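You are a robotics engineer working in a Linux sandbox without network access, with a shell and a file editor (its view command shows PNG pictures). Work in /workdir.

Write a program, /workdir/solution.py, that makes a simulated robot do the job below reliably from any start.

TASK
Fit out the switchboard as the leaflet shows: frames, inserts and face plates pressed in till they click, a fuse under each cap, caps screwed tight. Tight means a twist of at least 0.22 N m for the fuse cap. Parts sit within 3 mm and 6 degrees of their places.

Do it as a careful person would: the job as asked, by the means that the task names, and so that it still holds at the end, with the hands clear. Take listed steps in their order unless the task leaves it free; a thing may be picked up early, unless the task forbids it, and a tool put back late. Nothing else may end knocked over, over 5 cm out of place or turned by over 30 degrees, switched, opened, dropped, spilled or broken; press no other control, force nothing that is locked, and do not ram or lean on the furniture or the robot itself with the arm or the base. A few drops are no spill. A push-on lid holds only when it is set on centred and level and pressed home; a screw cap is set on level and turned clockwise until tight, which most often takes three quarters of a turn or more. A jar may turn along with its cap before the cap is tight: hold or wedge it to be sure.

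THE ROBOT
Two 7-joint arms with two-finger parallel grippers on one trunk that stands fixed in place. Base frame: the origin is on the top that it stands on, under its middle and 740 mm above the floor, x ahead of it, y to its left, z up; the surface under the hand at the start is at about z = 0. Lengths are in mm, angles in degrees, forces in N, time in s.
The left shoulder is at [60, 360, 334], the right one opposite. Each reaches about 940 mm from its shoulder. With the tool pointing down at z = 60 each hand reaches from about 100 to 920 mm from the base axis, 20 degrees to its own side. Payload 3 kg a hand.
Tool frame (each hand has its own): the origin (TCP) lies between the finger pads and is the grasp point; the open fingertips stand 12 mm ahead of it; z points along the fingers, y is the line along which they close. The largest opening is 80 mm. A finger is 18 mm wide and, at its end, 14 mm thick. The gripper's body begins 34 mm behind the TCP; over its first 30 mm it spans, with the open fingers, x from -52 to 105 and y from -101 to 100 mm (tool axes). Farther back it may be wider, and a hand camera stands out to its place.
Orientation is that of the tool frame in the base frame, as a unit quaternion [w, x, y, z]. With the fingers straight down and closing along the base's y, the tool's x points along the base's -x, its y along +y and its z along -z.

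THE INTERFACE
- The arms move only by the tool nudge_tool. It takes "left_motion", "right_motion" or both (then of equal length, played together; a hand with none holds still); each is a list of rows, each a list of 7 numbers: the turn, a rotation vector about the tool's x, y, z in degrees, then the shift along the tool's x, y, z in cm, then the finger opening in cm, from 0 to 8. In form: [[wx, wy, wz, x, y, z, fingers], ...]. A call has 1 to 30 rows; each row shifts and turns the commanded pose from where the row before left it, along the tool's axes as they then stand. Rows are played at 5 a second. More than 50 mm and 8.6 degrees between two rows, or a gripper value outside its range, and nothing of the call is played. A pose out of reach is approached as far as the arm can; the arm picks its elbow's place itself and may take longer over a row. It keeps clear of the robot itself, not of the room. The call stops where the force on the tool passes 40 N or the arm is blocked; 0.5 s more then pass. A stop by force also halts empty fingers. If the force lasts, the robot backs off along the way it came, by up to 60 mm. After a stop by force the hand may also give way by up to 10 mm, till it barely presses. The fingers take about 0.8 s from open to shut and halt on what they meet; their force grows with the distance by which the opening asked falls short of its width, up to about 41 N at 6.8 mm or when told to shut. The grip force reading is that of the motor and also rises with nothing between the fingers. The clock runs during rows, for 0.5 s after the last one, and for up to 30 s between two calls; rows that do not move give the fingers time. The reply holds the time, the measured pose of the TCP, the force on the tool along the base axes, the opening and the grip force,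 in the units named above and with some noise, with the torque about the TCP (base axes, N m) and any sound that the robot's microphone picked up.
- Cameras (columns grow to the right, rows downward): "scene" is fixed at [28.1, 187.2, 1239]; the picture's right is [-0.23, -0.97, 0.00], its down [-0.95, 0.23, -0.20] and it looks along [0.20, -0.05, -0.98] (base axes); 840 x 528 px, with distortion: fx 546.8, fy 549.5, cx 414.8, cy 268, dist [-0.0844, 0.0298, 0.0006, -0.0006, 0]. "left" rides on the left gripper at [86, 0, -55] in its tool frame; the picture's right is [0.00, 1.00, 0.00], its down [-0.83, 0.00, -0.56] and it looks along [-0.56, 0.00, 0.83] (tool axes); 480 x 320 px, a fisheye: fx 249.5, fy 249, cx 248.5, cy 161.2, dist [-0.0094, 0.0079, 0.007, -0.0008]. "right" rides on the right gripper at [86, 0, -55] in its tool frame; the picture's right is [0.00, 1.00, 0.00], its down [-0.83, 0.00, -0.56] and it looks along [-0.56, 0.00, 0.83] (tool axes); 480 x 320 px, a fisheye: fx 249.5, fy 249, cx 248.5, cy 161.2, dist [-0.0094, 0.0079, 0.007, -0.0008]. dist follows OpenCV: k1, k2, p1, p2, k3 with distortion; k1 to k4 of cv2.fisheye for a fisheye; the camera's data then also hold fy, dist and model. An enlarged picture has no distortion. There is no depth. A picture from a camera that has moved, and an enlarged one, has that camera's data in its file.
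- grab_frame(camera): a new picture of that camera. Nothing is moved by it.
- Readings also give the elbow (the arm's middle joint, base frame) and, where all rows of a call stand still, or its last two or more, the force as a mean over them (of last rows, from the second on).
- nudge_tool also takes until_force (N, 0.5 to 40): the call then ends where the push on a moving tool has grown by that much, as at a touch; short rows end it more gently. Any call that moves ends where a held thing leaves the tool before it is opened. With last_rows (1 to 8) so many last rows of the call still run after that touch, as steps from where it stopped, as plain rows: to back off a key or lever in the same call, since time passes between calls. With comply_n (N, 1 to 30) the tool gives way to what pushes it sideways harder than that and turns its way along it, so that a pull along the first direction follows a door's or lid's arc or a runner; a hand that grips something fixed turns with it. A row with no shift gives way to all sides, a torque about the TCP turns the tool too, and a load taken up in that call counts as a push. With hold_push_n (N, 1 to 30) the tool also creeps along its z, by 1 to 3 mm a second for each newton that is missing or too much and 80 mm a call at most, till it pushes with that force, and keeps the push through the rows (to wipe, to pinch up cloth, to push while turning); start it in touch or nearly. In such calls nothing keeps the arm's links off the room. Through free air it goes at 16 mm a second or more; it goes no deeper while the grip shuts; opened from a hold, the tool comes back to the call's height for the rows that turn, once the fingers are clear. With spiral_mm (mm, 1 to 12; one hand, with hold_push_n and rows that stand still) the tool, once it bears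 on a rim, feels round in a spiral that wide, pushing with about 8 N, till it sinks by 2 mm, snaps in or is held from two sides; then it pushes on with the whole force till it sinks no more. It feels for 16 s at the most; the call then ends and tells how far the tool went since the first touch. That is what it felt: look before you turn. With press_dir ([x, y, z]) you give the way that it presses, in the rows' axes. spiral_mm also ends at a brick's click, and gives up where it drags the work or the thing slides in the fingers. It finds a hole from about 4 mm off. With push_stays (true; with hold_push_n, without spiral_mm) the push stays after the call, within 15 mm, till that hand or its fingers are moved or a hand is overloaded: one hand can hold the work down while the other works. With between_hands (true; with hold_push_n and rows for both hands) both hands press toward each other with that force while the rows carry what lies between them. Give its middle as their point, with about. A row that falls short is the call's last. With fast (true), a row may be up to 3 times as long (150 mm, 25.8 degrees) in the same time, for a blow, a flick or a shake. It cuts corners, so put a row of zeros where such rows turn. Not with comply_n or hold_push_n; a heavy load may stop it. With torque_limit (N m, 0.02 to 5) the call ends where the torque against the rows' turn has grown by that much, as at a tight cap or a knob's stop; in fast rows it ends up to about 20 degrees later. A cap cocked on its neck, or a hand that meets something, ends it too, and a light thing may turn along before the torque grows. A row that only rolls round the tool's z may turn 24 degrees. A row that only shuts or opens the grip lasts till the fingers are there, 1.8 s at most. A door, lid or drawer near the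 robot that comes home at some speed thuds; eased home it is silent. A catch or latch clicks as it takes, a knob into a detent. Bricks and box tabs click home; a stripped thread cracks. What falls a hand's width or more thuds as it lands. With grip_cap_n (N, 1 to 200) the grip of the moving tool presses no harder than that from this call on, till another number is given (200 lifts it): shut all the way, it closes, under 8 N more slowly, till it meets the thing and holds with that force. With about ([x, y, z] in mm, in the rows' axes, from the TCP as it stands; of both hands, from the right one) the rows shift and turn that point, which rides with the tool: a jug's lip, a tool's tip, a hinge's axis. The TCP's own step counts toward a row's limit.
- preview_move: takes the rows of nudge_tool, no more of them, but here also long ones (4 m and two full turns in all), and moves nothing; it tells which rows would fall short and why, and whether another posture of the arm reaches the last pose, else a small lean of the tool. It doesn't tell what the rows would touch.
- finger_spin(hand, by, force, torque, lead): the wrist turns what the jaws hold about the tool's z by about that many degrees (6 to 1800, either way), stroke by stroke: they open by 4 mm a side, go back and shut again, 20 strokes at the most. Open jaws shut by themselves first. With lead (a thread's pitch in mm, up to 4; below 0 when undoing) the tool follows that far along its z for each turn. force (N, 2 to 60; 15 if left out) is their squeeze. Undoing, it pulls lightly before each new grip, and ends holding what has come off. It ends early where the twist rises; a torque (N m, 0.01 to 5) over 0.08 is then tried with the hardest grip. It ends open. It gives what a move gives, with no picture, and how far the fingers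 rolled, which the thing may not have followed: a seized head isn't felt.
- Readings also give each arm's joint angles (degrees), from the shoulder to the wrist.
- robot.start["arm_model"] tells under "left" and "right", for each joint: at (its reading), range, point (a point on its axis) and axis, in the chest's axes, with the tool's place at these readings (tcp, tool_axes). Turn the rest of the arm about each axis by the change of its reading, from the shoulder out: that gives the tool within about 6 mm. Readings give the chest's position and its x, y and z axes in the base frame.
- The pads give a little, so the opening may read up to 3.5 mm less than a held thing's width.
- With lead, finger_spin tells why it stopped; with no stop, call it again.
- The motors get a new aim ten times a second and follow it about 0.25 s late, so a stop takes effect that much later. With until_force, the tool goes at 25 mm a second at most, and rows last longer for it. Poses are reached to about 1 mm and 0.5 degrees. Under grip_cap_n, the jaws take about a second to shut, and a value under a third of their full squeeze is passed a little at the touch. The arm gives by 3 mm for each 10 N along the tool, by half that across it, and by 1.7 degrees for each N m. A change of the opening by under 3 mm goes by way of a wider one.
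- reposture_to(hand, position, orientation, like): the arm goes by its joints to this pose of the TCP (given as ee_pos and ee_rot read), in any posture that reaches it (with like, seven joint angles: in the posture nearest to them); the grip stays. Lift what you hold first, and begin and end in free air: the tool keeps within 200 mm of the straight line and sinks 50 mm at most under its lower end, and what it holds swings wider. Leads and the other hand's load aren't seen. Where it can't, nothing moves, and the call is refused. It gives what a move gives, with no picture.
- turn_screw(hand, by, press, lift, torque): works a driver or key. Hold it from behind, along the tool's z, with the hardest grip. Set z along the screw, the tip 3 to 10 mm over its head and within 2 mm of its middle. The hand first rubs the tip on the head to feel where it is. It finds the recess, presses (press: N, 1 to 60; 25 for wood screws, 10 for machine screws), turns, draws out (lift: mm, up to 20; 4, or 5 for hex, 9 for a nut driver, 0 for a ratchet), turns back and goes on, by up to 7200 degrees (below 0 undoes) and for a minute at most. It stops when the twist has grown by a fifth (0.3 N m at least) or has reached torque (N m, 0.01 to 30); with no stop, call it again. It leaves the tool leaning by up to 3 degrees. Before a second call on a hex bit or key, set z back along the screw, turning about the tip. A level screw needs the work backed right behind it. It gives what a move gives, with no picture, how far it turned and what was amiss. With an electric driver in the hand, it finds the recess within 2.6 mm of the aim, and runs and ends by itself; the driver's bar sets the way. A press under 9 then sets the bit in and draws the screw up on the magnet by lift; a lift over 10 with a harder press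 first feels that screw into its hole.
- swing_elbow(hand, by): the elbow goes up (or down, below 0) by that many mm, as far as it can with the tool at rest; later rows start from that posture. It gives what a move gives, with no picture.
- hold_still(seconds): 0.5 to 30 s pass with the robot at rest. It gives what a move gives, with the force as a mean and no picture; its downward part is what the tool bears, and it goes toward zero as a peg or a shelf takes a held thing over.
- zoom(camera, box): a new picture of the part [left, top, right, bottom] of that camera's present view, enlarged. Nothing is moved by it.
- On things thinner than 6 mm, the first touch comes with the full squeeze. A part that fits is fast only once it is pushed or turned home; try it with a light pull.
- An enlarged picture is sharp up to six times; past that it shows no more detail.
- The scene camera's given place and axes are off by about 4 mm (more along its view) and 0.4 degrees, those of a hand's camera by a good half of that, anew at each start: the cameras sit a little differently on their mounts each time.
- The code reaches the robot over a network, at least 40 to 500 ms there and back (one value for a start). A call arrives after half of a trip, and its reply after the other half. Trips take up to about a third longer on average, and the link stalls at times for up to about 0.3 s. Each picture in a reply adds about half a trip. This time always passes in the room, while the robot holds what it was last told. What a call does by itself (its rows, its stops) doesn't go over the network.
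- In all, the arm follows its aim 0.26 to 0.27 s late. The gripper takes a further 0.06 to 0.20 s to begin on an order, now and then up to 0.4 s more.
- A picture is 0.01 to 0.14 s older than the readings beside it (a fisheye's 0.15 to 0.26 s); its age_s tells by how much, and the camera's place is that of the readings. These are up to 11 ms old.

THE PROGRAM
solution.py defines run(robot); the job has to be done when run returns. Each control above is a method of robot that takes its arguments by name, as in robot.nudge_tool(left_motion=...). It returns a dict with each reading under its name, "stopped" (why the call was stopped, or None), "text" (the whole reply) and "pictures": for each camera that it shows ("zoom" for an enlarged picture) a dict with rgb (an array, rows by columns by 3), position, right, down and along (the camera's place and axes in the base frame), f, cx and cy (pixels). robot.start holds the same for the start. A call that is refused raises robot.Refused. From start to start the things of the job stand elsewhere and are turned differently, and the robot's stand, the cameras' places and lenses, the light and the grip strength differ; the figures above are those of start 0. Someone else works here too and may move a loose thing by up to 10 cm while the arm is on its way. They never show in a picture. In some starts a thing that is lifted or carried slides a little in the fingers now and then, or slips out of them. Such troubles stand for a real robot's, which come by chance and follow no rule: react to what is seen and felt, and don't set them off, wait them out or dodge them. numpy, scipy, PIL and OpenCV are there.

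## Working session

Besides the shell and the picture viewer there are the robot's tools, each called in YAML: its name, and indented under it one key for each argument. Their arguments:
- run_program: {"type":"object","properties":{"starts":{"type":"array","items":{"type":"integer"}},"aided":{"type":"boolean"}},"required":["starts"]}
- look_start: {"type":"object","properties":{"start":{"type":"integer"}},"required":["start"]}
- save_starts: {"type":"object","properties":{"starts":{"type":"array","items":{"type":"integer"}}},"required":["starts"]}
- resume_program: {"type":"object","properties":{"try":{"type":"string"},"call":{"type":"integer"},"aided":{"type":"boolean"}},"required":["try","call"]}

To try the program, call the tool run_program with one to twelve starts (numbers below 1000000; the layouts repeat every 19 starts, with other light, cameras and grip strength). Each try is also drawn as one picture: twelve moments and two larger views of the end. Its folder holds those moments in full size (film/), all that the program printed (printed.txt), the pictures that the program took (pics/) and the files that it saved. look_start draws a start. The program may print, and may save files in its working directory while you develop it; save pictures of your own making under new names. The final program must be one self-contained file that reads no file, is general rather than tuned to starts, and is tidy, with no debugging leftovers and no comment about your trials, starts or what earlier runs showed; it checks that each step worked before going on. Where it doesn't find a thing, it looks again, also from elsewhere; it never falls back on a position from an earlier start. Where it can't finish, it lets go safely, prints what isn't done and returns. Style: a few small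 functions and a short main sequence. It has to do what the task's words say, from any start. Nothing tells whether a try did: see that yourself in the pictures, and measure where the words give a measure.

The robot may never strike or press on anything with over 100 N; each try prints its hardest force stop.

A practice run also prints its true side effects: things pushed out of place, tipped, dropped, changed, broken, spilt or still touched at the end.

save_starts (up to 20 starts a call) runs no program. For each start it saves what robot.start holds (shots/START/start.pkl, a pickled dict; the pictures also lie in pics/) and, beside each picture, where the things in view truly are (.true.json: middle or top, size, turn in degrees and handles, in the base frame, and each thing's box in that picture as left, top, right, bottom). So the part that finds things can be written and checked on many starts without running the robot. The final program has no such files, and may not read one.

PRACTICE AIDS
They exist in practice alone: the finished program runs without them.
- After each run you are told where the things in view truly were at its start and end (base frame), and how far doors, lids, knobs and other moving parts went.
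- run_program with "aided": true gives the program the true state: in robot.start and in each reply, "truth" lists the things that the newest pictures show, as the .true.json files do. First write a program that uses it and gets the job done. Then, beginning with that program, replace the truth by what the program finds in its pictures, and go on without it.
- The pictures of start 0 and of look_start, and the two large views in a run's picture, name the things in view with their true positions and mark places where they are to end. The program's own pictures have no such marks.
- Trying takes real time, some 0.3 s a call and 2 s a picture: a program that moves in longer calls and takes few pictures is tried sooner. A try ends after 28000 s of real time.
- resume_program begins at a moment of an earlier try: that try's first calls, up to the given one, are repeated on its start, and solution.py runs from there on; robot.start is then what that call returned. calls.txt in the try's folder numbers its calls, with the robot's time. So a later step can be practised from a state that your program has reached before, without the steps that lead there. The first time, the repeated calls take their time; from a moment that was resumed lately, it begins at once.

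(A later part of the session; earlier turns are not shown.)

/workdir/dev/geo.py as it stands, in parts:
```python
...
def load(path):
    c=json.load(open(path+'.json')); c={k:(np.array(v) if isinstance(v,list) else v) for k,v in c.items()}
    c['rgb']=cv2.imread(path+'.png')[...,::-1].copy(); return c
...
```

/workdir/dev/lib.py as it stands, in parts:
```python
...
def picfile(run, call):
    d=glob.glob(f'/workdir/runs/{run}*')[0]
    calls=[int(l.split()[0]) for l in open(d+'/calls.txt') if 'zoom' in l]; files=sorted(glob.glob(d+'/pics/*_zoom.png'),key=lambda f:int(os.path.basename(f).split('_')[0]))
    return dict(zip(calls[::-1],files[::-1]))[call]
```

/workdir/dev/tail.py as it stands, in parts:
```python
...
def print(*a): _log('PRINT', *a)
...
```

run_program:
  starts: [300,301,302,303,304,305,306,307,308,309,310,311]

```text
start 300: the program ran to its end; ended at 1825 s after 1003 calls; force stops 0; side effects: none; picture: runs/053_start300/film.png
truly, at the start (base frame, mm): cartridge fuse middle [260.0, -229.0, 18.0], turned -134.0 degrees; cartridge fuse middle [250.0, 250.0, 18.0], turned -103.0 degrees; black mounting frame middle [161.0, 474.0, 7.0], turned 105.0 degrees; socket insert middle [161.0, 56.0, 13.0], turned -144.0 degrees; socket insert middle [453.0, -276.0, 13.0], turned -56.0 degrees; socket insert middle [375.0, -132.0, 13.0], turned -80.0 degrees; face plate middle [487.0, 346.0, 5.0], turned -14.0 degrees; grey mounting frame middle [331.0, 542.0, 7.0], turned -69.0 degrees; switch insert middle [124.0, -80.0, 13.0], turned 55.0 degrees; pilot lamp middle [476.0, 151.0, 13.0], turned -106.0 degrees; switch insert middle [290.0, -145.0, 13.0], turned 15.0 degrees; face plate middle [581.0, 493.0, 5.0],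 turned 55.0 degrees; green mounting frame middle [164.0, 223.0, 7.0], turned -25.0 degrees; blank insert middle [442.0, -141.0, 13.0], turned 145.0 degrees; bell push middle [280.0, -80.0, 13.0], turned 177.0 degrees; blank insert middle [507.0, 46.0, 13.0], turned -93.0 degrees
truly, at the end (base frame, mm): cartridge fuse middle [302.0, 63.0, 42.0], turned -90.0 degrees; black mounting frame middle [340.0, 328.0, 51.0], turned 90.0 degrees; socket insert middle [364.0, 328.0, 52.0], turned -90.0 degrees; socket insert middle [316.0, 328.0, 52.0], turned 90.0 degrees; socket insert middle [340.0, 328.0, 52.0], turned -90.0 degrees; face plate middle [340.0, 328.0, 57.0], turned 90.0 degrees; grey mounting frame middle [340.0, 242.0, 51.0], turned 90.0 degrees; switch insert middle [316.0, 242.0, 52.0], turned 90.0 degrees; pilot lamp middle [340.0, 242.0, 52.0], turned -90.0 degrees; switch insert middle [364.0, 242.0, 52.0], turned 90.0 degrees; face plate middle [340.0, 242.0, 57.0], turned -90.0 degrees; blank insert middle [316.0, 156.0, 52.0], turned 89.0 degrees; bell push middle [340.0, 156.0, 52.0], turned -91.0 degrees; blank insert middle [364.0, 156.0, 52.0], turned -91.0 degrees; face plate middle [340.0, 156.0, 57.0], turned 90.0 degrees; fuse cap middle [378.0, 64.0, 49.0], turned 77.0 degrees
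the plate is not where it was seen; trying again
the plate slipped out of the fingers; trying again
this plate does not fit; trying again
the plate slipped out of the fingers; trying again
this plate does not fit; trying again

start 301: the program ran to its end; ended at 1987 s after 1073 calls; force stops 7, the hardest at 55 N; side effects: none; picture: runs/053_start301/film.png
truly, at the start (base frame, mm): cartridge fuse middle [266.0, -445.0, 18.0], turned -22.0 degrees; cartridge fuse middle [448.0, -129.0, 18.0], turned 66.0 degrees; black mounting frame middle [413.0, 336.0, 7.0], turned 122.0 degrees; socket insert middle [193.0, -284.0, 13.0], turned -157.0 degrees; socket insert middle [383.0, -753.0, 13.0], turned -50.0 degrees; socket insert middle [553.0, -708.0, 13.0], turned -137.0 degrees; face plate middle [464.0, 35.0, 5.0], turned -93.0 degrees; grey mounting frame middle [302.0, 112.0, 7.0], turned -170.0 degrees; switch insert middle [152.0, -649.0, 13.0], turned 12.0 degrees; pilot lamp middle [405.0, -548.0, 13.0], turned -99.0 degrees; switch insert middle [200.0, -422.0, 13.0], turned -172.0 degrees; face plate middle [426.0, 183.0, 5.0], turned -88.0 degrees; green mounting frame middle [152.0, 107.0, 7.0], turned -97.0 degrees; blank insert middle [500.0, -238.0, 13.0], turned -103.0 degrees; bell push middle [287.0, -677.0, 13.0], turned -86.0 degrees; blank insert middle [568.0, -545.0, 13.0], turned -136.0 degrees
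truly, at the end (base frame, mm): cartridge fuse middle [378.0, -335.0, 42.0], turned 159.0 degrees; cartridge fuse middle [302.0, -336.0, 42.0], turned 22.0 degrees; black mounting frame middle [340.0, -72.0, 51.0], turned 90.0 degrees; socket insert middle [364.0, -72.0, 52.0], turned 90.0 degrees; socket insert middle [316.0, -72.0, 52.0], turned -90.0 degrees; socket insert middle [340.0, -72.0, 52.0], turned -90.0 degrees; face plate middle [340.0, -72.0, 57.0], turned -90.0 degrees; grey mounting frame middle [340.0, -158.0, 51.0], turned -90.0 degrees; switch insert middle [316.0, -158.0, 52.0], turned 90.0 degrees; pilot lamp middle [340.0, -158.0, 52.0], turned -89.0 degrees; switch insert middle [364.0, -158.0, 52.0], turned -90.0 degrees; face plate middle [340.0, -158.0, 57.0], turned -89.0 degrees; blank insert middle [364.0, -244.0, 52.0], turned -90.0 degrees; bell push middle [340.0, -244.0, 52.0], turned 90.0 degrees; blank insert middle [316.0, -244.0, 52.0], turned -91.0 degrees; face plate middle [340.0, -244.0, 57.0], turned 90.0 degrees
the socket slipped out of the fingers; trying again
the socket slipped out of the fingers; trying again
the socket slipped out of the fingers; trying again
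the blank slipped out of the fingers; trying again
this plate does not fit; trying again
the plate slipped out of the fingers; trying again
the right arm was stopped: stopped (right hand): the force on the tool passed its limit at 46 N (the readings are from after the stop); the commanded pose is now the measured one; trying again
the right arm was stopped: stopped (right hand): the force on the tool passed its limit at 55 N (the readings are from after the stop); the commanded pose is now the measured one; trying again
the right arm was stopped: stopped (right hand): the force on the tool passed its limit at 40 N (the readings are from after the stop); the commanded pose is now the measured one; trying again

start 302: the program ran to its end; ended at 1856 s after 876 calls; force stops 0; side effects: none; picture: runs/053_start302/film.png
truly, at the start (base frame, mm): cartridge fuse middle [302.0, -441.0, 18.0], turned -96.0 degrees; cartridge fuse middle [157.0, -215.0, 18.0], turned -123.0 degrees; black mounting frame middle [158.0, 163.0, 7.0], turned -80.0 degrees; socket insert middle [211.0, 15.0, 13.0], turned 151.0 degrees; socket insert middle [325.0, -359.0, 13.0], turned -110.0 degrees; socket insert middle [182.0, -447.0, 13.0], turned 170.0 degrees; face plate middle [489.0, -96.0, 5.0], turned 15.0 degrees; grey mounting frame middle [310.0, 364.0, 7.0], turned -64.0 degrees; switch insert middle [571.0, -366.0, 13.0], turned 16.0 degrees; pilot lamp middle [248.0, -444.0, 13.0], turned -115.0 degrees; switch insert middle [336.0, -512.0, 13.0], turned 119.0 degrees; face plate middle [371.0, 191.0, 5.0], turned -108.0 degrees; green mounting frame middle [151.0, -146.0, 7.0], turned 90.0 degrees; blank insert middle [372.0, -433.0, 13.0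], turned 121.0 degrees; bell push middle [174.0, -551.0, 13.0], turned 86.0 degrees; blank insert middle [373.0, -585.0, 13.0], turned -33.0 degrees
truly, at the end (base frame, mm): cartridge fuse middle [302.0, -235.0, 42.0], turned 8.0 degrees; socket insert middle [364.0, 28.0, 52.0], turned 90.0 degrees; socket insert middle [340.0, 28.0, 52.0], turned -90.0 degrees; socket insert middle [316.0, 28.0, 52.0], turned -90.0 degrees; face plate middle [340.0, 28.0, 57.0], turned -90.0 degrees; grey mounting frame middle [340.0, -58.0, 51.0], turned -90.0 degrees; switch insert middle [364.0, -58.0, 52.0], turned 90.0 degrees; pilot lamp middle [340.0, -58.0, 52.0], turned -90.0 degrees; switch insert middle [316.0, -58.0, 52.0], turned -90.0 degrees; face plate middle [340.0, -58.0, 57.0], turned 90.0 degrees; blank insert middle [364.0, -144.0, 52.0], turned 90.0 degrees; bell push middle [340.0, -144.0, 52.0], turned 90.0 degrees; blank insert middle [316.0, -144.0, 52.0], turned 90.0 degrees; face plate middle [340.0, -144.0, 57.0], turned -90.0 degrees; fuse cap middle [378.0, -236.0, 49.0], turned -59.0 degrees; fuse cap middle [302.0, -236.0, 49.0], turned 62.0 degrees
this plate does not fit; trying again

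start 303: the program ran to its end; ended at 1791 s after 916 calls; force stops 1, the hardest at 40 N; side effects: none; picture: runs/053_start303/film.png
truly, at the start (base frame, mm): cartridge fuse middle [219.0, 64.0, 18.0], turned -100.0 degrees; cartridge fuse middle [445.0, -233.0, 18.0], turned 5.0 degrees; black mounting frame middle [178.0, 251.0, 7.0], turned -168.0 degrees; socket insert middle [162.0, 123.0, 13.0], turned 21.0 degrees; socket insert middle [620.0, -40.0, 13.0], turned 69.0 degrees; socket insert middle [387.0, -120.0, 13.0], turned -137.0 degrees; face plate middle [95.0, 565.0, 5.0], turned 180.0 degrees; grey mounting frame middle [349.0, 700.0, 7.0], turned 136.0 degrees; switch insert middle [73.0, -106.0, 13.0], turned -93.0 degrees; pilot lamp middle [281.0, -112.0, 13.0], turned -147.0 degrees; switch insert middle [84.0, 57.0, 13.0], turned 154.0 degrees; face plate middle [485.0, 588.0, 5.0], turned 13.0 degrees; green mounting frame middle [354.0, 481.0, 7.0], turned 110.0 degrees; blank insert middle [307.0, -177.0, 13.0], turned -97.0 degrees; bell push middle [264.0, -60.0, 13.0], turned -4.0 degrees; blank insert middle [86.0, -34.0, 13.0], turned 29.0 degrees
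truly, at the end (base frame, mm): cartridge fuse middle [379.0, 64.0, 42.0], turned -101.0 degrees; cartridge fuse middle [302.0, 63.0, 42.0], turned 50.0 degrees; black mounting frame middle [340.0, 328.0, 51.0], turned -90.0 degrees; socket insert middle [364.0, 328.0, 52.0], turned 90.0 degrees; socket insert middle [316.0, 328.0, 52.0], turned 90.0 degrees; socket insert middle [340.0, 328.0, 52.0], turned -90.0 degrees; face plate middle [340.0, 328.0, 57.0], turned 90.0 degrees; grey mounting frame middle [340.0, 242.0, 51.0], turned 90.0 degrees; switch insert middle [316.0, 242.0, 52.0], turned -90.0 degrees; pilot lamp middle [340.0, 242.0, 52.0], turned -90.0 degrees; switch insert middle [364.0, 242.0, 52.0], turned 90.0 degrees; face plate middle [340.0, 242.0, 57.0], turned 90.0 degrees; green mounting frame middle [340.0, 156.0, 51.0], turned 90.0 degrees; blank insert middle [364.0, 156.0, 52.0], turned -90.0 degrees; bell push middle [340.0, 156.0, 52.0], turned 90.0 degrees; blank insert middle [316.0, 156.0, 52.0], turned 90.0 degrees
this plate does not fit; trying again

start 304: the program ran to its end; ended at 1593 s after 874 calls; force stops 0; side effects: none; picture: runs/053_start304/film.png
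truly, at the start (base frame, mm): cartridge fuse middle [517.0, -231.0, 18.0], turned 101.0 degrees; cartridge fuse middle [274.0, -172.0, 18.0], turned -87.0 degrees; black mounting frame middle [250.0, 412.0, 7.0], turned -38.0 degrees; socket insert middle [562.0, -157.0, 13.0], turned 114.0 degrees; socket insert middle [221.0, -299.0, 13.0], turned -170.0 degrees; socket insert middle [422.0, -400.0, 13.0], turned -153.0 degrees; face plate middle [483.0, 332.0, 5.0], turned -94.0 degrees; switch insert middle [187.0, -23.0, 13.0], turned 157.0 degrees; pilot lamp middle [650.0, -224.0, 13.0], turned 125.0 degrees; switch insert middle [168.0, -232.0, 13.0], turned -172.0 degrees; face plate middle [464.0, 471.0, 5.0], turned -90.0 degrees; green mounting frame middle [144.0, 177.0, 7.0], turned 60.0 degrees; blank insert middle [210.0, 58.0, 13.0], turned -42.0 degrees; bell push middle [132.0, -120.0, 13.0], turned -77.0 degrees; blank insert middle [327.0, -150.0, 13.0], turned -104.0 degrees; face plate middle [467.0, 643.0, 5.0], turned 5.0 degrees
truly, at the end (base frame, mm): cartridge fuse middle [302.0, -36.0, 42.0], turned 101.0 degrees; cartridge fuse middle [378.0, -36.0, 42.0], turned -89.0 degrees; black mounting frame middle [340.0, 228.0, 51.0], turned -90.0 degrees; socket insert middle [340.0, 228.0, 52.0], turned -90.0 degrees; socket insert middle [364.0, 228.0, 52.0], turned 90.0 degrees; socket insert middle [316.0, 228.0, 52.0], turned -90.0 degrees; face plate middle [340.0, 228.0, 57.0], turned 90.0 degrees; switch insert middle [364.0, 142.0, 52.0], turned 90.0 degrees; pilot lamp middle [340.0, 142.0, 52.0], turned -90.0 degrees; switch insert middle [316.0, 142.0, 52.0], turned 89.0 degrees; face plate middle [340.0, 142.0, 57.0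], turned 90.0 degrees; green mounting frame middle [340.0, 56.0, 51.0], turned 90.0 degrees; blank insert middle [364.0, 56.0, 52.0], turned -90.0 degrees; bell push middle [340.0, 56.0, 52.0], turned -90.0 degrees; blank insert middle [316.0, 56.0, 52.0], turned -90.0 degrees; face plate middle [340.0, 56.0, 57.0], turned -90.0 degrees
this plate does not fit; trying again

start 305: the program ran to its end; ended at 1881 s after 1056 calls; force stops 0; side effects: none; picture: runs/053_start305/film.png
truly, at the start (base frame, mm): cartridge fuse middle [370.0, 10.0, 6.0], turned 90.0 degrees; cartridge fuse middle [254.0, 118.0, 18.0], turned 147.0 degrees; black mounting frame middle [161.0, 197.0, 7.0], turned 117.0 degrees; socket insert middle [305.0, -102.0, 13.0], turned 166.0 degrees; socket insert middle [347.0, -328.0, 13.0], turned -67.0 degrees; socket insert middle [509.0, 63.0, 13.0], turned 142.0 degrees; face plate middle [512.0, 179.0, 5.0], turned -2.0 degrees; grey mounting frame middle [289.0, 724.0, 7.0], turned 52.0 degrees; switch insert middle [81.0, -211.0, 13.0], turned -30.0 degrees; pilot lamp middle [555.0, -115.0, 13.0], turned 52.0 degrees; switch insert middle [454.0, -187.0, 13.0], turned 174.0 degrees; face plate middle [383.0, 487.0, 5.0], turned -89.0 degrees; green mounting frame middle [619.0, 530.0, 7.0], turned -10.0 degrees; blank insert middle [387.0, -259.0, 13.0], turned 176.0 degrees; bell push middle [75.0, -73.0, 13.0], turned 48.0 degrees; blank insert middle [202.0, -311.0, 13.0], turned 97.0 degrees
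truly, at the end (base frame, mm): cartridge fuse middle [302.0, 64.0, 42.0], turned -99.0 degrees; cartridge fuse middle [378.0, 64.0, 42.0], turned 127.0 degrees; socket insert middle [340.0, 328.0, 52.0], turned -90.0 degrees; socket insert middle [316.0, 328.0, 52.0], turned 90.0 degrees; socket insert middle [364.0, 328.0, 52.0], turned -90.0 degrees; face plate middle [340.0, 328.0, 57.0], turned -90.0 degrees; grey mounting frame middle [340.0, 242.0, 51.0], turned 90.0 degrees; switch insert middle [316.0, 242.0, 52.0], turned 90.0 degrees; pilot lamp middle [340.0, 242.0, 52.0], turned 90.0 degrees; switch insert middle [364.0, 242.0, 52.0], turned -90.0 degrees; face plate middle [340.0, 242.0, 57.0], turned -90.0 degrees; green mounting frame middle [340.0, 156.0, 51.0], turned -90.0 degrees; blank insert middle [364.0, 156.0, 52.0], turned -90.0 degrees; bell push middle [340.0, 156.0, 52.0], turned 90.0 degrees; blank insert middle [316.0, 156.0, 52.0], turned 90.0 degrees; face plate middle [340.0, 156.0, 57.0], turned 90.0 degrees
the switch slipped out of the fingers; trying again
this plate does not fit; trying again

start 306: the program ran to its end; ended at 1610 s after 818 calls; force stops 0; side effects: none; picture: runs/053_start306/film.png
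truly, at the start (base frame, mm): cartridge fuse middle [399.0, -197.0, 18.0], turned -97.0 degrees; cartridge fuse middle [292.0, -184.0, 18.0], turned 59.0 degrees; black mounting frame middle [152.0, 462.0, 7.0], turned 19.0 degrees; socket insert middle [341.0, -291.0, 13.0], turned 100.0 degrees; socket insert middle [188.0, -189.0, 13.0], turned 86.0 degrees; socket insert middle [445.0, -290.0, 13.0], turned 45.0 degrees; face plate middle [481.0, 150.0, 5.0], turned 10.0 degrees; grey mounting frame middle [438.0, 334.0, 7.0], turned -92.0 degrees; switch insert middle [423.0, -431.0, 13.0], turned 175.0 degrees; pilot lamp middle [210.0, 46.0, 13.0], turned 33.0 degrees; switch insert middle [481.0, -384.0, 13.0], turned -172.0 degrees; face plate middle [486.0, 463.0, 5.0], turned -118.0 degrees; green mounting frame middle [131.0, 70.0, 7.0], turned -173.0 degrees; blank insert middle [501.0, 15.0, 13.0], turned -135.0 degrees; bell push middle [212.0, -21.0, 13.0], turned 107.0 degrees; blank insert middle [124.0, -167.0, 13.0], turned 98.0 degrees
truly, at the end (base frame, mm): cartridge fuse middle [379.0, -36.0, 42.0], turned -52.0 degrees; cartridge fuse middle [303.0, -36.0, 42.0], turned 59.0 degrees; socket insert middle [340.0, 228.0, 52.0], turned -90.0 degrees; socket insert middle [364.0, 228.0, 52.0], turned 90.0 degrees; socket insert middle [316.0, 228.0, 52.0], turned 90.0 degrees; face plate middle [340.0, 228.0, 57.0], turned -90.0 degrees; grey mounting frame middle [340.0, 142.0, 51.0], turned -90.0 degrees; switch insert middle [316.0, 142.0, 52.0], turned -90.0 degrees; pilot lamp middle [340.0, 142.0, 52.0], turned 90.0 degrees; switch insert middle [364.0, 142.0, 52.0], turned -90.0 degrees; face plate middle [340.0, 142.0, 57.0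], turned 90.0 degrees; blank insert middle [364.0, 56.0, 52.0], turned -90.0 degrees; bell push middle [340.0, 56.0, 52.0], turned 91.0 degrees; blank insert middle [316.0, 56.0, 52.0], turned 91.0 degrees; face plate middle [340.0, 56.0, 57.0], turned -90.0 degrees; fuse cap middle [378.0, -36.0, 49.0], turned 74.0 degrees
this plate does not fit; trying again
the plate is not where it was seen; trying again

start 307: the program ran to its end; ended at 1791 s after 925 calls; force stops 0; side effects: none; picture: runs/053_start307/film.png
truly, at the start (base frame, mm): cartridge fuse middle [429.0, -231.0, 18.0], turned 2.0 degrees; cartridge fuse middle [340.0, -136.0, 18.0], turned -106.0 degrees; black mounting frame middle [-17.0, 507.0, 7.0], turned 166.0 degrees; socket insert middle [103.0, 36.0, 13.0], turned -15.0 degrees; socket insert middle [139.0, 147.0, 13.0], turned -131.0 degrees; socket insert middle [461.0, 98.0, 13.0], turned 39.0 degrees; face plate middle [465.0, 481.0, 5.0], turned -99.0 degrees; grey mounting frame middle [245.0, 668.0, 7.0], turned 5.0 degrees; switch insert middle [356.0, -43.0, 13.0], turned -111.0 degrees; pilot lamp middle [176.0, 230.0, 13.0], turned -46.0 degrees; switch insert middle [234.0, -47.0, 13.0], turned -166.0 degrees; face plate middle [290.0, 848.0, 5.0], turned 61.0 degrees; green mounting frame middle [201.0, 521.0, 7.0], turned -73.0 degrees; blank insert middle [439.0, 323.0, 13.0], turned 54.0 degrees; bell push middle [190.0, 34.0, 13.0], turned 2.0 degrees; blank insert middle [351.0, -219.0, 13.0], turned -9.0 degrees
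truly, at the end (base frame, mm): cartridge fuse middle [252.0, 114.0, 42.0], turned 47.0 degrees; socket insert middle [266.0, 378.0, 52.0], turned -90.0 degrees; socket insert middle [314.0, 378.0, 52.0], turned -90.0 degrees; socket insert middle [290.0, 378.0, 52.0], turned 90.0 degrees; face plate middle [290.0, 378.0, 57.0], turned 90.0 degrees; grey mounting frame middle [290.0, 292.0, 51.0], turned -90.0 degrees; switch insert middle [314.0, 292.0, 52.0], turned -90.0 degrees; pilot lamp middle [290.0, 292.0, 52.0], turned 90.0 degrees; switch insert middle [266.0, 292.0, 52.0], turned -91.0 degrees; face plate middle [290.0, 292.0, 57.0], turned -90.0 degrees; green mounting frame middle [290.0, 206.0, 51.0], turned 90.0 degrees; blank insert middle [314.0, 206.0, 52.0], turned 90.0 degrees; bell push middle [290.0, 206.0, 52.0], turned 90.0 degrees; blank insert middle [266.0, 206.0, 52.0], turned 90.0 degrees; face plate middle [290.0, 206.0, 57.0], turned -90.0 degrees; fuse cap middle [328.0, 114.0, 49.0], turned -9.0 degrees
the black frame is not where it was seen; trying again

start 308: the program ran to its end; ended at 1601 s after 881 calls; force stops 0; side effects: none; picture: runs/053_start308/film.png
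truly, at the start (base frame, mm): cartridge fuse middle [451.0, -87.0, 18.0], turned -139.0 degrees; cartridge fuse middle [454.0, -18.0, 18.0], turned 71.0 degrees; black mounting frame middle [341.0, 191.0, 7.0], turned -157.0 degrees; socket insert middle [423.0, -536.0, 13.0], turned -77.0 degrees; socket insert middle [102.0, -202.0, 13.0], turned 0.0 degrees; socket insert middle [485.0, -249.0, 13.0], turned -140.0 degrees; face plate middle [527.0, 130.0, 5.0], turned -83.0 degrees; grey mounting frame middle [238.0, 385.0, 7.0], turned -130.0 degrees; switch insert middle [369.0, -631.0, 13.0], turned -129.0 degrees; pilot lamp middle [249.0, -311.0, 13.0], turned -164.0 degrees; switch insert middle [301.0, -628.0, 13.0], turned -46.0 degrees; face plate middle [465.0, 231.0, 5.0], turned -90.0 degrees; green mounting frame middle [162.0, 197.0, 7.0], turned 23.0 degrees; blank insert middle [570.0, -549.0, 13.0], turned -102.0 degrees; bell push middle [152.0, -479.0, 13.0], turned -123.0 degrees; blank insert middle [512.0, -137.0, 13.0], turned 39.0 degrees
truly, at the end (base frame, mm): cartridge fuse middle [378.0, -237.0, 42.0], turned -142.0 degrees; cartridge fuse middle [302.0, -236.0, 42.0], turned 71.0 degrees; black mounting frame middle [340.0, 28.0, 51.0], turned -90.0 degrees; socket insert middle [316.0, 28.0, 52.0], turned 90.0 degrees; socket insert middle [340.0, 28.0, 52.0], turned 90.0 degrees; socket insert middle [364.0, 28.0, 52.0], turned -90.0 degrees; face plate middle [340.0, 28.0, 57.0], turned -90.0 degrees; grey mounting frame middle [340.0, -58.0, 51.0], turned -90.0 degrees; switch insert middle [316.0, -58.0, 52.0], turned -90.0 degrees; pilot lamp middle [340.0, -58.0, 52.0], turned -90.0 degrees; switch insert middle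 [364.0, -58.0, 52.0], turned 90.0 degrees; face plate middle [340.0, -58.0, 57.0], turned 90.0 degrees; blank insert middle [316.0, -144.0, 52.0], turned -90.0 degrees; bell push middle [340.0, -144.0, 52.0], turned -90.0 degrees; blank insert middle [364.0, -144.0, 52.0], turned 89.0 degrees; face plate middle [340.0, -144.0, 57.0], turned 90.0 degrees
this plate does not fit; trying again

start 309: the program ran to its end; ended at 1783 s after 976 calls; force stops 1, the hardest at 40 N; side effects: none; picture: runs/053_start309/film.png
truly, at the start (base frame, mm): cartridge fuse middle [458.0, 65.0, 18.0], turned 111.0 degrees; cartridge fuse middle [276.0, 14.0, 18.0], turned -82.0 degrees; black mounting frame middle [108.0, 544.0, 7.0], turned 99.0 degrees; socket insert middle [493.0, -155.0, 13.0], turned 121.0 degrees; socket insert middle [113.0, 104.0, 13.0], turned -48.0 degrees; socket insert middle [319.0, -231.0, 13.0], turned 166.0 degrees; face plate middle [490.0, 234.0, 5.0], turned -171.0 degrees; grey mounting frame middle [182.0, 683.0, 7.0], turned -37.0 degrees; switch insert middle [413.0, -160.0, 13.0], turned -128.0 degrees; pilot lamp middle [403.0, -23.0, 13.0], turned -121.0 degrees; switch insert middle [526.0, 12.0, 13.0], turned -156.0 degrees; face plate middle [438.0, 548.0, 5.0], turned -84.0 degrees; green mounting frame middle [280.0, 498.0, 7.0], turned -25.0 degrees; blank insert middle [173.0, -276.0, 13.0], turned -26.0 degrees; bell push middle [502.0, -241.0, 13.0], turned -165.0 degrees; blank insert middle [585.0, -135.0, 13.0], turned 122.0 degrees
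truly, at the end (base frame, mm): cartridge fuse middle [378.0, 63.0, 42.0], turned 111.0 degrees; cartridge fuse middle [302.0, 65.0, 42.0], turned -82.0 degrees; black mounting frame middle [340.0, 328.0, 51.0], turned -90.0 degrees; socket insert middle [340.0, 328.0, 52.0], turned -90.0 degrees; socket insert middle [364.0, 328.0, 52.0], turned -90.0 degrees; socket insert middle [316.0, 328.0, 52.0], turned -90.0 degrees; face plate middle [340.0, 328.0, 57.0], turned 90.0 degrees; grey mounting frame middle [340.0, 242.0, 51.0], turned 90.0 degrees; switch insert middle [316.0, 242.0, 52.0], turned -90.0 degrees; pilot lamp middle [340.0, 242.0, 52.0], turned -91.0 degrees; switch insert middle [364.0, 242.0, 52.0], turned 90.0 degrees; face plate middle [340.0, 242.0, 57.0], turned -90.0 degrees; green mounting frame middle [340.0, 156.0, 51.0], turned -90.0 degrees; blank insert middle [316.0, 156.0, 52.0], turned -90.0 degrees; bell push middle [340.0, 156.0, 52.0], turned -91.0 degrees; blank insert middle [364.0, 156.0, 52.0], turned -89.0 degrees
the black frame is not where it was seen; trying again
this plate does not fit; trying again

start 310: the program ran to its end; ended at 1854 s after 932 calls; force stops 1, the hardest at 40 N; side effects: none; picture: runs/053_start310/film.png
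truly, at the start (base frame, mm): cartridge fuse middle [138.0, 30.0, 18.0], turned -133.0 degrees; cartridge fuse middle [467.0, 183.0, 18.0], turned -11.0 degrees; black mounting frame middle [269.0, 752.0, 7.0], turned 93.0 degrees; socket insert middle [643.0, -91.0, 13.0], turned -163.0 degrees; socket insert middle [148.0, 84.0, 13.0], turned -130.0 degrees; socket insert middle [551.0, -79.0, 13.0], turned 86.0 degrees; face plate middle [487.0, 437.0, 5.0], turned -91.0 degrees; grey mounting frame middle [131.0, 545.0, 7.0], turned -21.0 degrees; switch insert middle [234.0, -3.0, 13.0], turned -48.0 degrees; pilot lamp middle [505.0, -274.0, 13.0], turned -27.0 degrees; switch insert middle [282.0, -138.0, 13.0], turned 166.0 degrees; face plate middle [350.0, 587.0, 5.0], turned -126.0 degrees; green mounting frame middle [347.0, 444.0, 7.0], turned 111.0 degrees; blank insert middle [396.0, -165.0, 13.0], turned -161.0 degrees; bell push middle [120.0, -97.0, 13.0], turned -126.0 degrees; blank insert middle [227.0, 126.0, 13.0], turned -75.0 degrees
truly, at the end (base frame, mm): cartridge fuse middle [303.0, 64.0, 42.0], turned -88.0 degrees; cartridge fuse middle [378.0, 65.0, 42.0], turned -11.0 degrees; black mounting frame middle [340.0, 328.0, 51.0], turned -90.0 degrees; socket insert middle [316.0, 328.0, 52.0], turned -90.0 degrees; socket insert middle [364.0, 328.0, 52.0], turned -90.0 degrees; socket insert middle [340.0, 328.0, 52.0], turned 90.0 degrees; face plate middle [340.0, 328.0, 57.0], turned -90.0 degrees; grey mounting frame middle [340.0, 242.0, 51.0], turned -90.0 degrees; switch insert middle [364.0, 242.0, 52.0], turned 90.0 degrees; pilot lamp middle [340.0, 242.0, 52.0], turned 90.0 degrees; switch insert middle [316.0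, 242.0, 52.0], turned -89.0 degrees; face plate middle [340.0, 242.0, 57.0], turned 90.0 degrees; green mounting frame middle [340.0, 156.0, 51.0], turned 90.0 degrees; blank insert middle [316.0, 156.0, 52.0], turned -90.0 degrees; bell push middle [340.0, 156.0, 52.0], turned -91.0 degrees; blank insert middle [364.0, 156.0, 52.0], turned -90.0 degrees
the plate slipped out of the fingers; trying again
this plate does not fit; trying again

start 311: the program ran to its end; ended at 1682 s after 861 calls; force stops 1, the hardest at 40 N; side effects: none; picture: runs/053_start311/film.png
truly, at the start (base frame, mm): cartridge fuse middle [228.0, -250.0, 18.0], turned 108.0 degrees; cartridge fuse middle [433.0, -160.0, 18.0], turned 66.0 degrees; black mounting frame middle [327.0, 154.0, 7.0], turned -72.0 degrees; socket insert middle [622.0, -325.0, 13.0], turned 58.0 degrees; socket insert middle [478.0, -97.0, 13.0], turned 141.0 degrees; socket insert middle [215.0, -400.0, 13.0], turned 138.0 degrees; face plate middle [495.0, 60.0, 5.0], turned 6.0 degrees; grey mounting frame middle [314.0, 264.0, 7.0], turned -73.0 degrees; switch insert middle [253.0, -606.0, 13.0], turned -9.0 degrees; pilot lamp middle [497.0, -541.0, 13.0], turned -77.0 degrees; face plate middle [477.0, 270.0, 5.0], turned -112.0 degrees; green mounting frame middle [113.0, 50.0, 7.0], turned 9.0 degrees; blank insert middle [436.0, -508.0, 13.0], turned -9.0 degrees; bell push middle [307.0, -422.0, 13.0], turned -41.0 degrees; blank insert middle [563.0, -469.0, 13.0], turned 86.0 degrees; face plate middle [543.0, 454.0, 5.0], turned 171.0 degrees
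truly, at the end (base frame, mm): cartridge fuse middle [302.0, -235.0, 42.0], turned 108.0 degrees; cartridge fuse middle [378.0, -235.0, 42.0], turned 66.0 degrees; black mounting frame middle [340.0, 28.0, 51.0], turned -90.0 degrees; socket insert middle [340.0, 28.0, 52.0], turned 90.0 degrees; socket insert middle [364.0, 28.0, 52.0], turned 90.0 degrees; socket insert middle [316.0, 28.0, 52.0], turned 90.0 degrees; face plate middle [340.0, 28.0, 57.0], turned -90.0 degrees; grey mounting frame middle [340.0, -58.0, 51.0], turned -90.0 degrees; switch insert middle [364.0, -58.0, 52.0], turned 90.0 degrees; pilot lamp middle [340.0, -58.0, 52.0], turned -90.0 degrees; switch insert middle [316.0, -58.0, 52.0], turned -89.0 degrees; face plate middle [340.0, -58.0, 57.0], turned -90.0 degrees; blank insert middle [364.0, -144.0, 52.0], turned 90.0 degrees; bell push middle [340.0, -144.0, 52.0], turned -90.0 degrees; blank insert middle [316.0, -144.0, 52.0], turned 90.0 degrees; face plate middle [340.0, -144.0, 57.0], turned 90.0 degrees
this plate does not fit; trying again
```

```bash
cd /workdir && ls runs/053_start301 runs/053_start301/film; python -c "
from PIL import Image; import glob
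for f in sorted(glob.glob('runs/053_start301/film/*'))[-3:]:
    try: print(f, Image.open(f).size)
    except Exception as e: print(f,e)
"; for d in runs/053_*; do echo $d $(grep -c finger_spin $d/calls.txt); done; grep -nE "stop" runs/053_start301/calls.txt | head -20
```

```text
runs/053_start301:
calls.txt
film
film.png
pics
printed.txt
solution.py

runs/053_start301/film:
00_0s.png
01_51s.png
02_111s.png
03_200s.png
04_308s.png
05_483s.png
06_699s.png
07_861s.png
08_1060s.png
09_1373s.png
10_1692s.png
11_1987s.png
runs/053_start301/film/09_1373s.png (640, 400)
runs/053_start301/film/10_1692s.png (640, 400)
runs/053_start301/film/11_1987s.png (640, 400)
runs/053_start300 4
runs/053_start301 4
runs/053_start302 4
runs/053_start303 4
runs/053_start304 3
runs/053_start305 4
runs/053_start306 4
runs/053_start307 4
runs/053_start308 4
runs/053_start309 5
runs/053_start310 4
runs/053_start311 4
```

View /workdir/runs/053_start301/film.png

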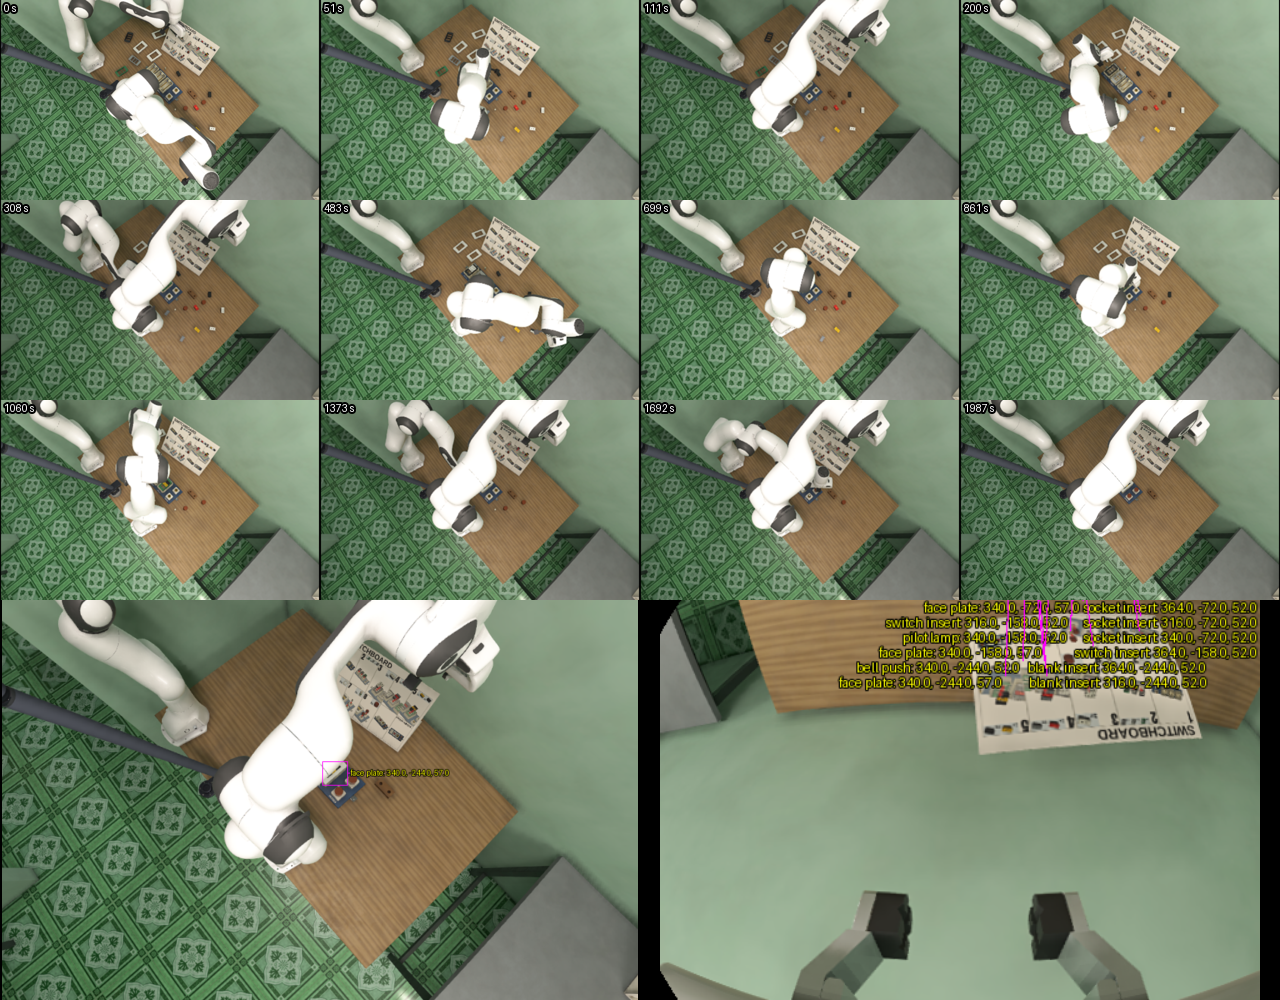

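```bash
cd /workdir && head -3 runs/053_start301/calls.txt; awk '{print $4}' runs/053_start301/calls.txt | sort | uniq -c; ls runs/053_start301/pics | grep png | wc -l; ls runs/053_start301/pics | grep png | sort -n | tr '\n' ' ' | sed 's/_zoom.png//g' | cut -c1-2500; python - <<'E'
from PIL import Image, ImageDraw
import glob
W=Image.new('RGB',(4*480,3*300))
for k,d in enumerate(sorted(glob.glob('runs/053_*'))):
    im=Image.open(sorted(glob.glob(d+'/film/*'))[-1]).convert('RGB').resize((480,300))
    ImageDraw.Draw(im).text((5,20),d[-3:],fill='yellow')
    W.paste(im,(k%4*480,k//4*300))
W.save('/tmp/ends053.png')
E
```

```text
1 1.6 s nudge_tool
2 3.2 s nudge_tool
3 5.1 s reposture_to
      4 finger_spin
    338 nudge_tool
    533 reposture_to
    198 zoom
201
000_left.png 000_right.png 000_scene.png 007 008 011 014 017 023 027 029 031 034 038 045 047 050 052 057 060 062 065 071 074 077 081 085 088 098 110 113 117 120 124 134 145 148 151 155 158 168 179 182 186 188 193 203 211 214 223 239 242 245 248 251 259 275 278 280 282 286 296 299 301 304 306 309 316 325 327 331 333 336 338 345 354 357 360 362 364 367 370 380 387 390 400 414 418 420 422 425 433 440 444 452 466 468 471 473 476 485 499 502 504 507 510 518 532 536 538 540 543 551 566 569 571 573 576 585 594 599 607 621 625 628 630 633 646 651 653 656 658 663 670 679 687 691 700 714 717 720 723 727 736 749 752 755 758 761 770 783 791 793 804 817 820 823 825 829 839 843 845 849 855 864 881 884 887 889 894 905 913 917 927 940 943 946 948 953 963 979 982 985 987 990 998 1029 1032 1035 1037 1040 1043 1064 1068 1071 1073 1076 1084 1091 1095 1104 
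```

View /tmp/ends053.png

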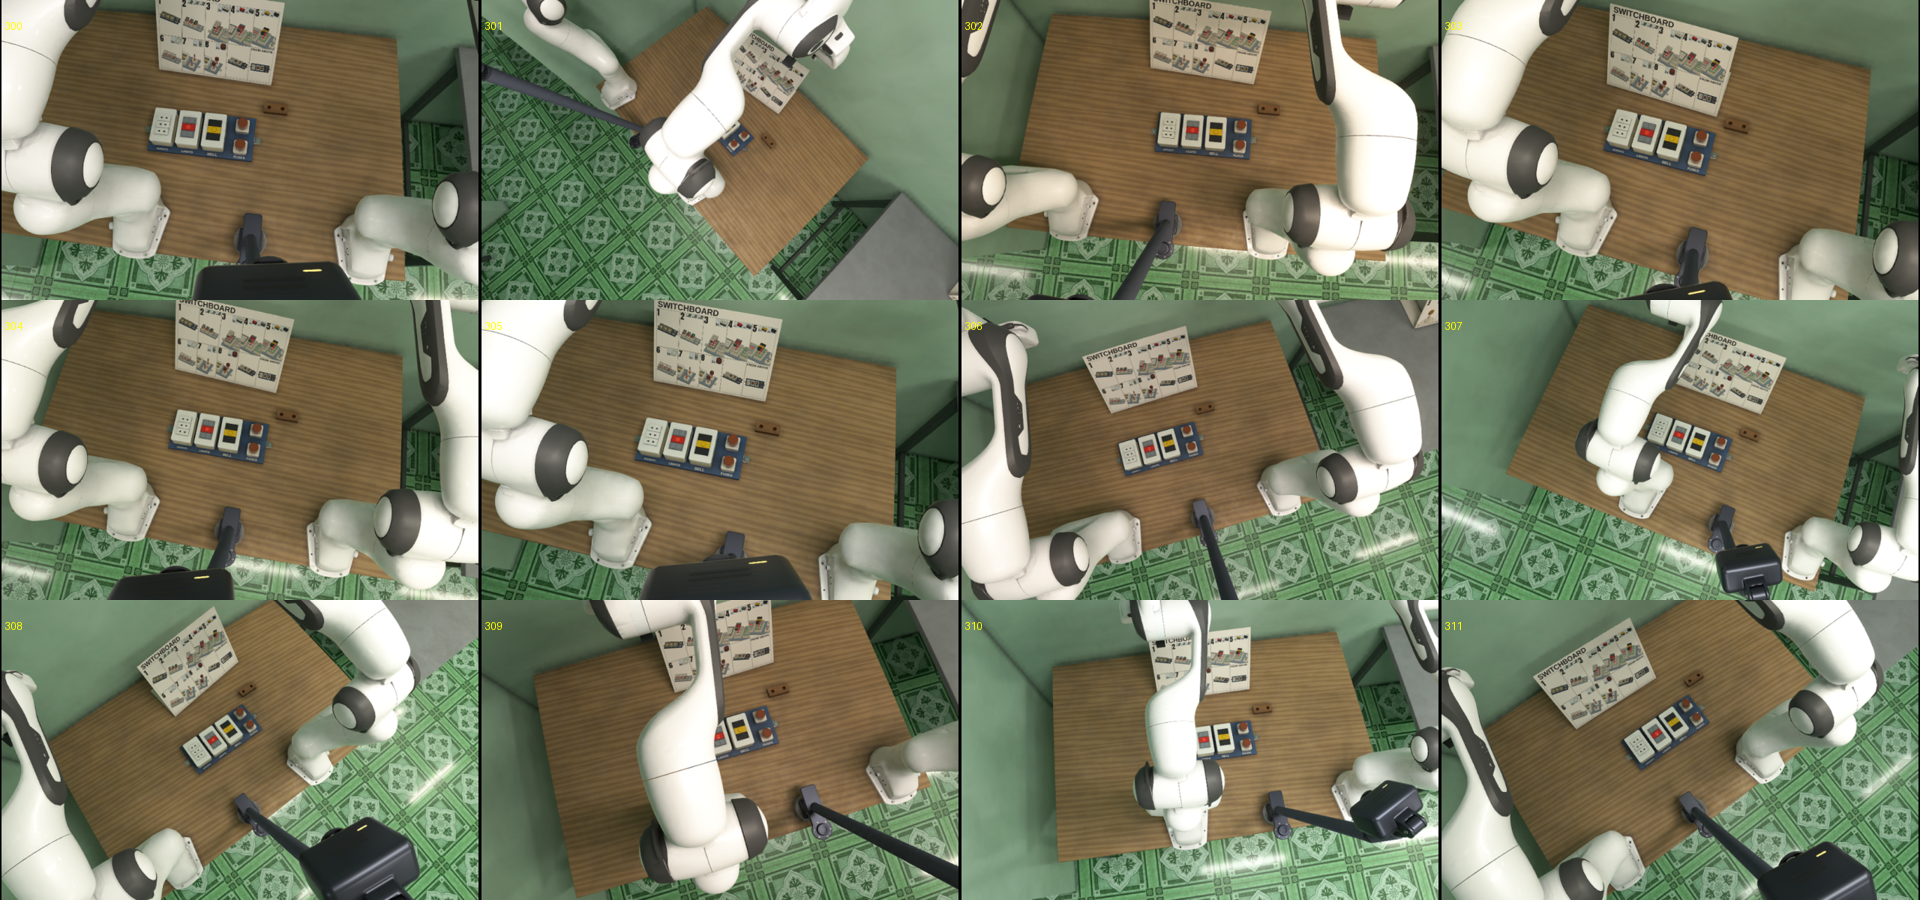

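```bash
cd /workdir && python - <<'E'
from PIL import Image, ImageDraw
import glob, json, os
fs=sorted(glob.glob('runs/053_start301/pics/*_zoom.png'),key=lambda f:int(os.path.basename(f).split('_')[0]))
fs=[f for f in fs if int(os.path.basename(f).split('_')[0])>=736]
print(len(fs))
W=Image.new('RGB',(10*190,6*150))
for k,f in enumerate(fs[:60]):
    im=Image.open(f).convert('RGB'); im.thumbnail((188,148))
    j=json.load(open(f[:-3]+'json'))
    ImageDraw.Draw(im).text((2,2),os.path.basename(f).split('_')[0]+' '+str([int(v) for v in j.get('position',[0])]),fill='yellow')
    W.paste(im,(k%10*190,k//10*150))
W.save('/tmp/p301.png')
E
awk 'NR>=700{printf "%s:%s ", $1, substr($4,1,1)}' runs/053_start301/calls.txt | sed -E 's/[0-9]+:([rn])/\1/g; s/ ([rn])/\1/g' | cut -c1-1500
```

```text
58
rr 702:zrnrnnrrr 711:zrnrnnnnnnrrr 724:zrnnnnrr 732:zr 734:zrnrnnrrrr 744:zrnrnnnnnnrrr 757:zrr 760:zrr 763:zr 765:zrrr 769:zrnrnnnnr 778:zrrr 782:zr 784:zrrr 788:znrrrr 794:zrnrnnrrr 803:zrnrnnnnnnnrnnrr 819:zrr 822:zrr 825:zr 827:znrrr 832:zrnrnnrrrr 842:zrnnnnrr 850:znrr 854:zrnrnnrrrr 864:zrnrrnnnnrnnr 877:zrr 880:zrr 883:zr 885:znrr 889:zrnrnnrrrr 899:zrnrrnnnnnnrnnrr 915:zrr 918:zrr 921:zr 923:znr 926:zrnrnnrr 934:zrnrrnnnnrnnnrrnr 951:fnnrnrnrnrrrr 964:zrr 967:zrr 970:zr 972:zrr 975:zrr 978:zrnnrnnnrrnr 990:fnnrnnrr 998:zrr 1001:zrr 1004:zr 1006:znr 1009:zrnrnnrr 1017:zrnnnnr 1024:znrr 1028:zrnrnnrrr 1037:zrnrrnnnnnrnnnrrnr 1055:fnnrnnnrrrnr 1067:fnnrnnr 
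```

View /tmp/p301.png

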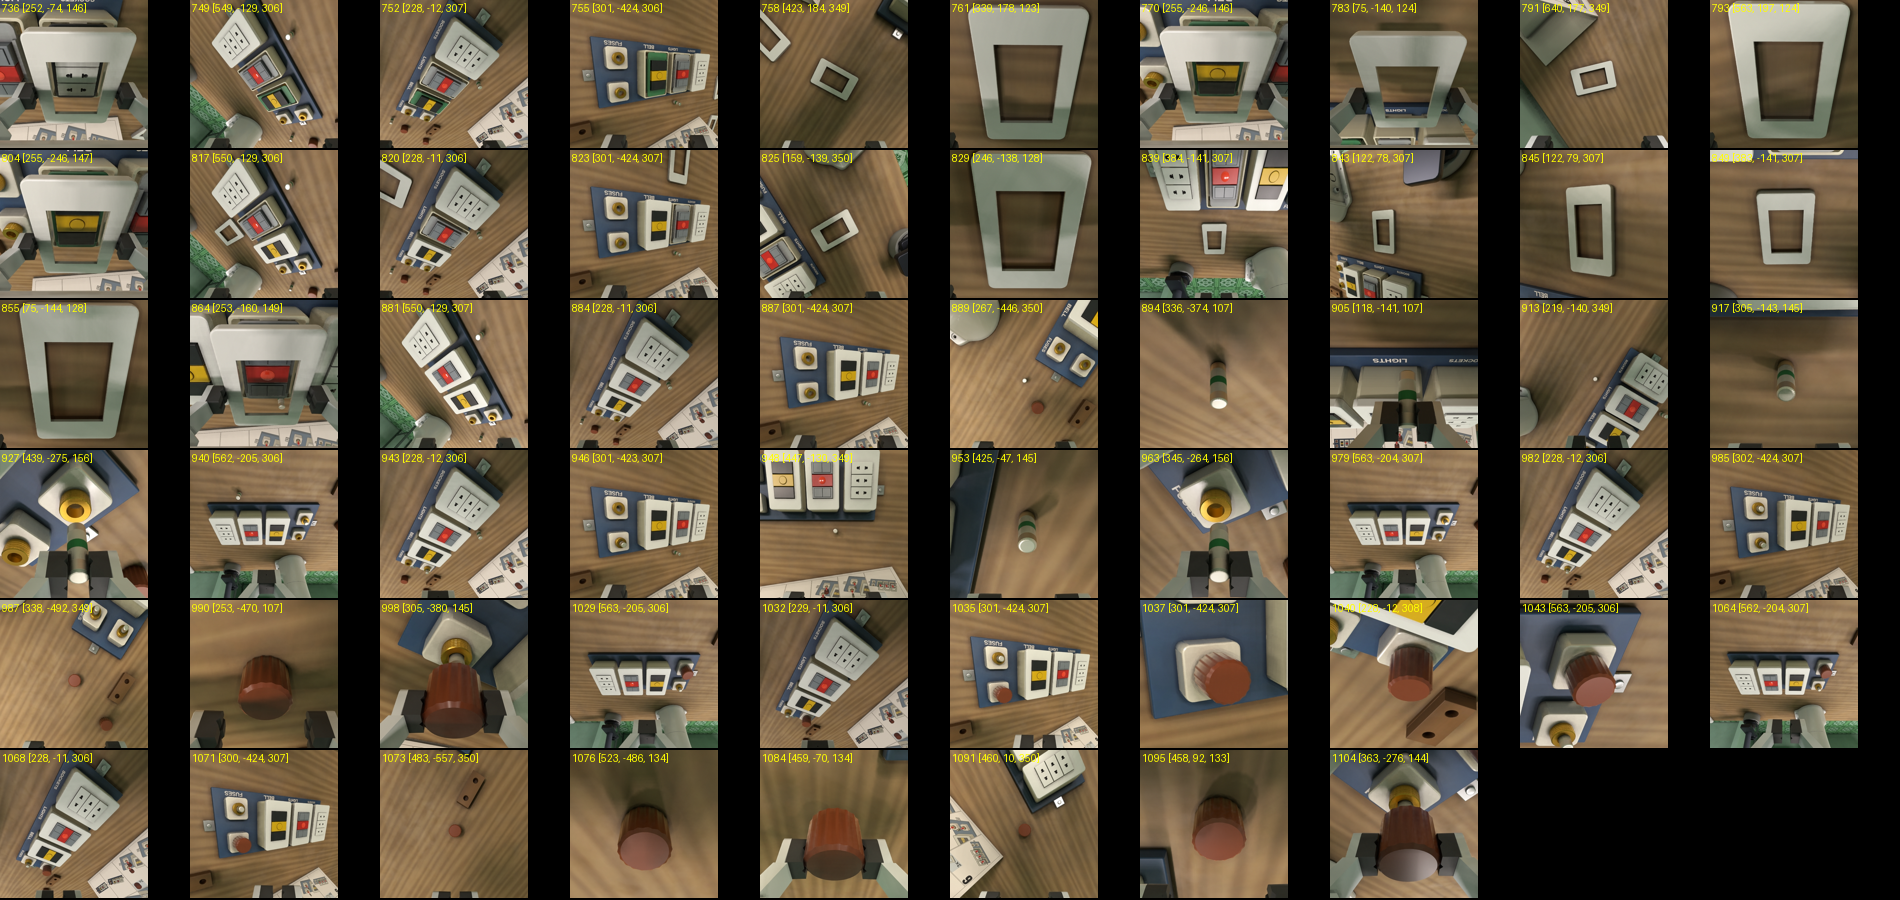

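```bash
cd /workdir && cmp solution.py dev/final_053.py && cat > solution.py <<'E'
def run(robot):
    print(robot.start['text'])
    robot.grab_frame(camera='right')
    robot.grab_frame(camera='scene')
    w = robot.start['right_grip_width']
    r = robot.nudge_tool(right_motion=[[0, 0, 0, 0, 0, -1.5, w / 10]] * 2)
    print(r['text'])
    robot.grab_frame(camera='right')
E
```

```text
(no output)
```

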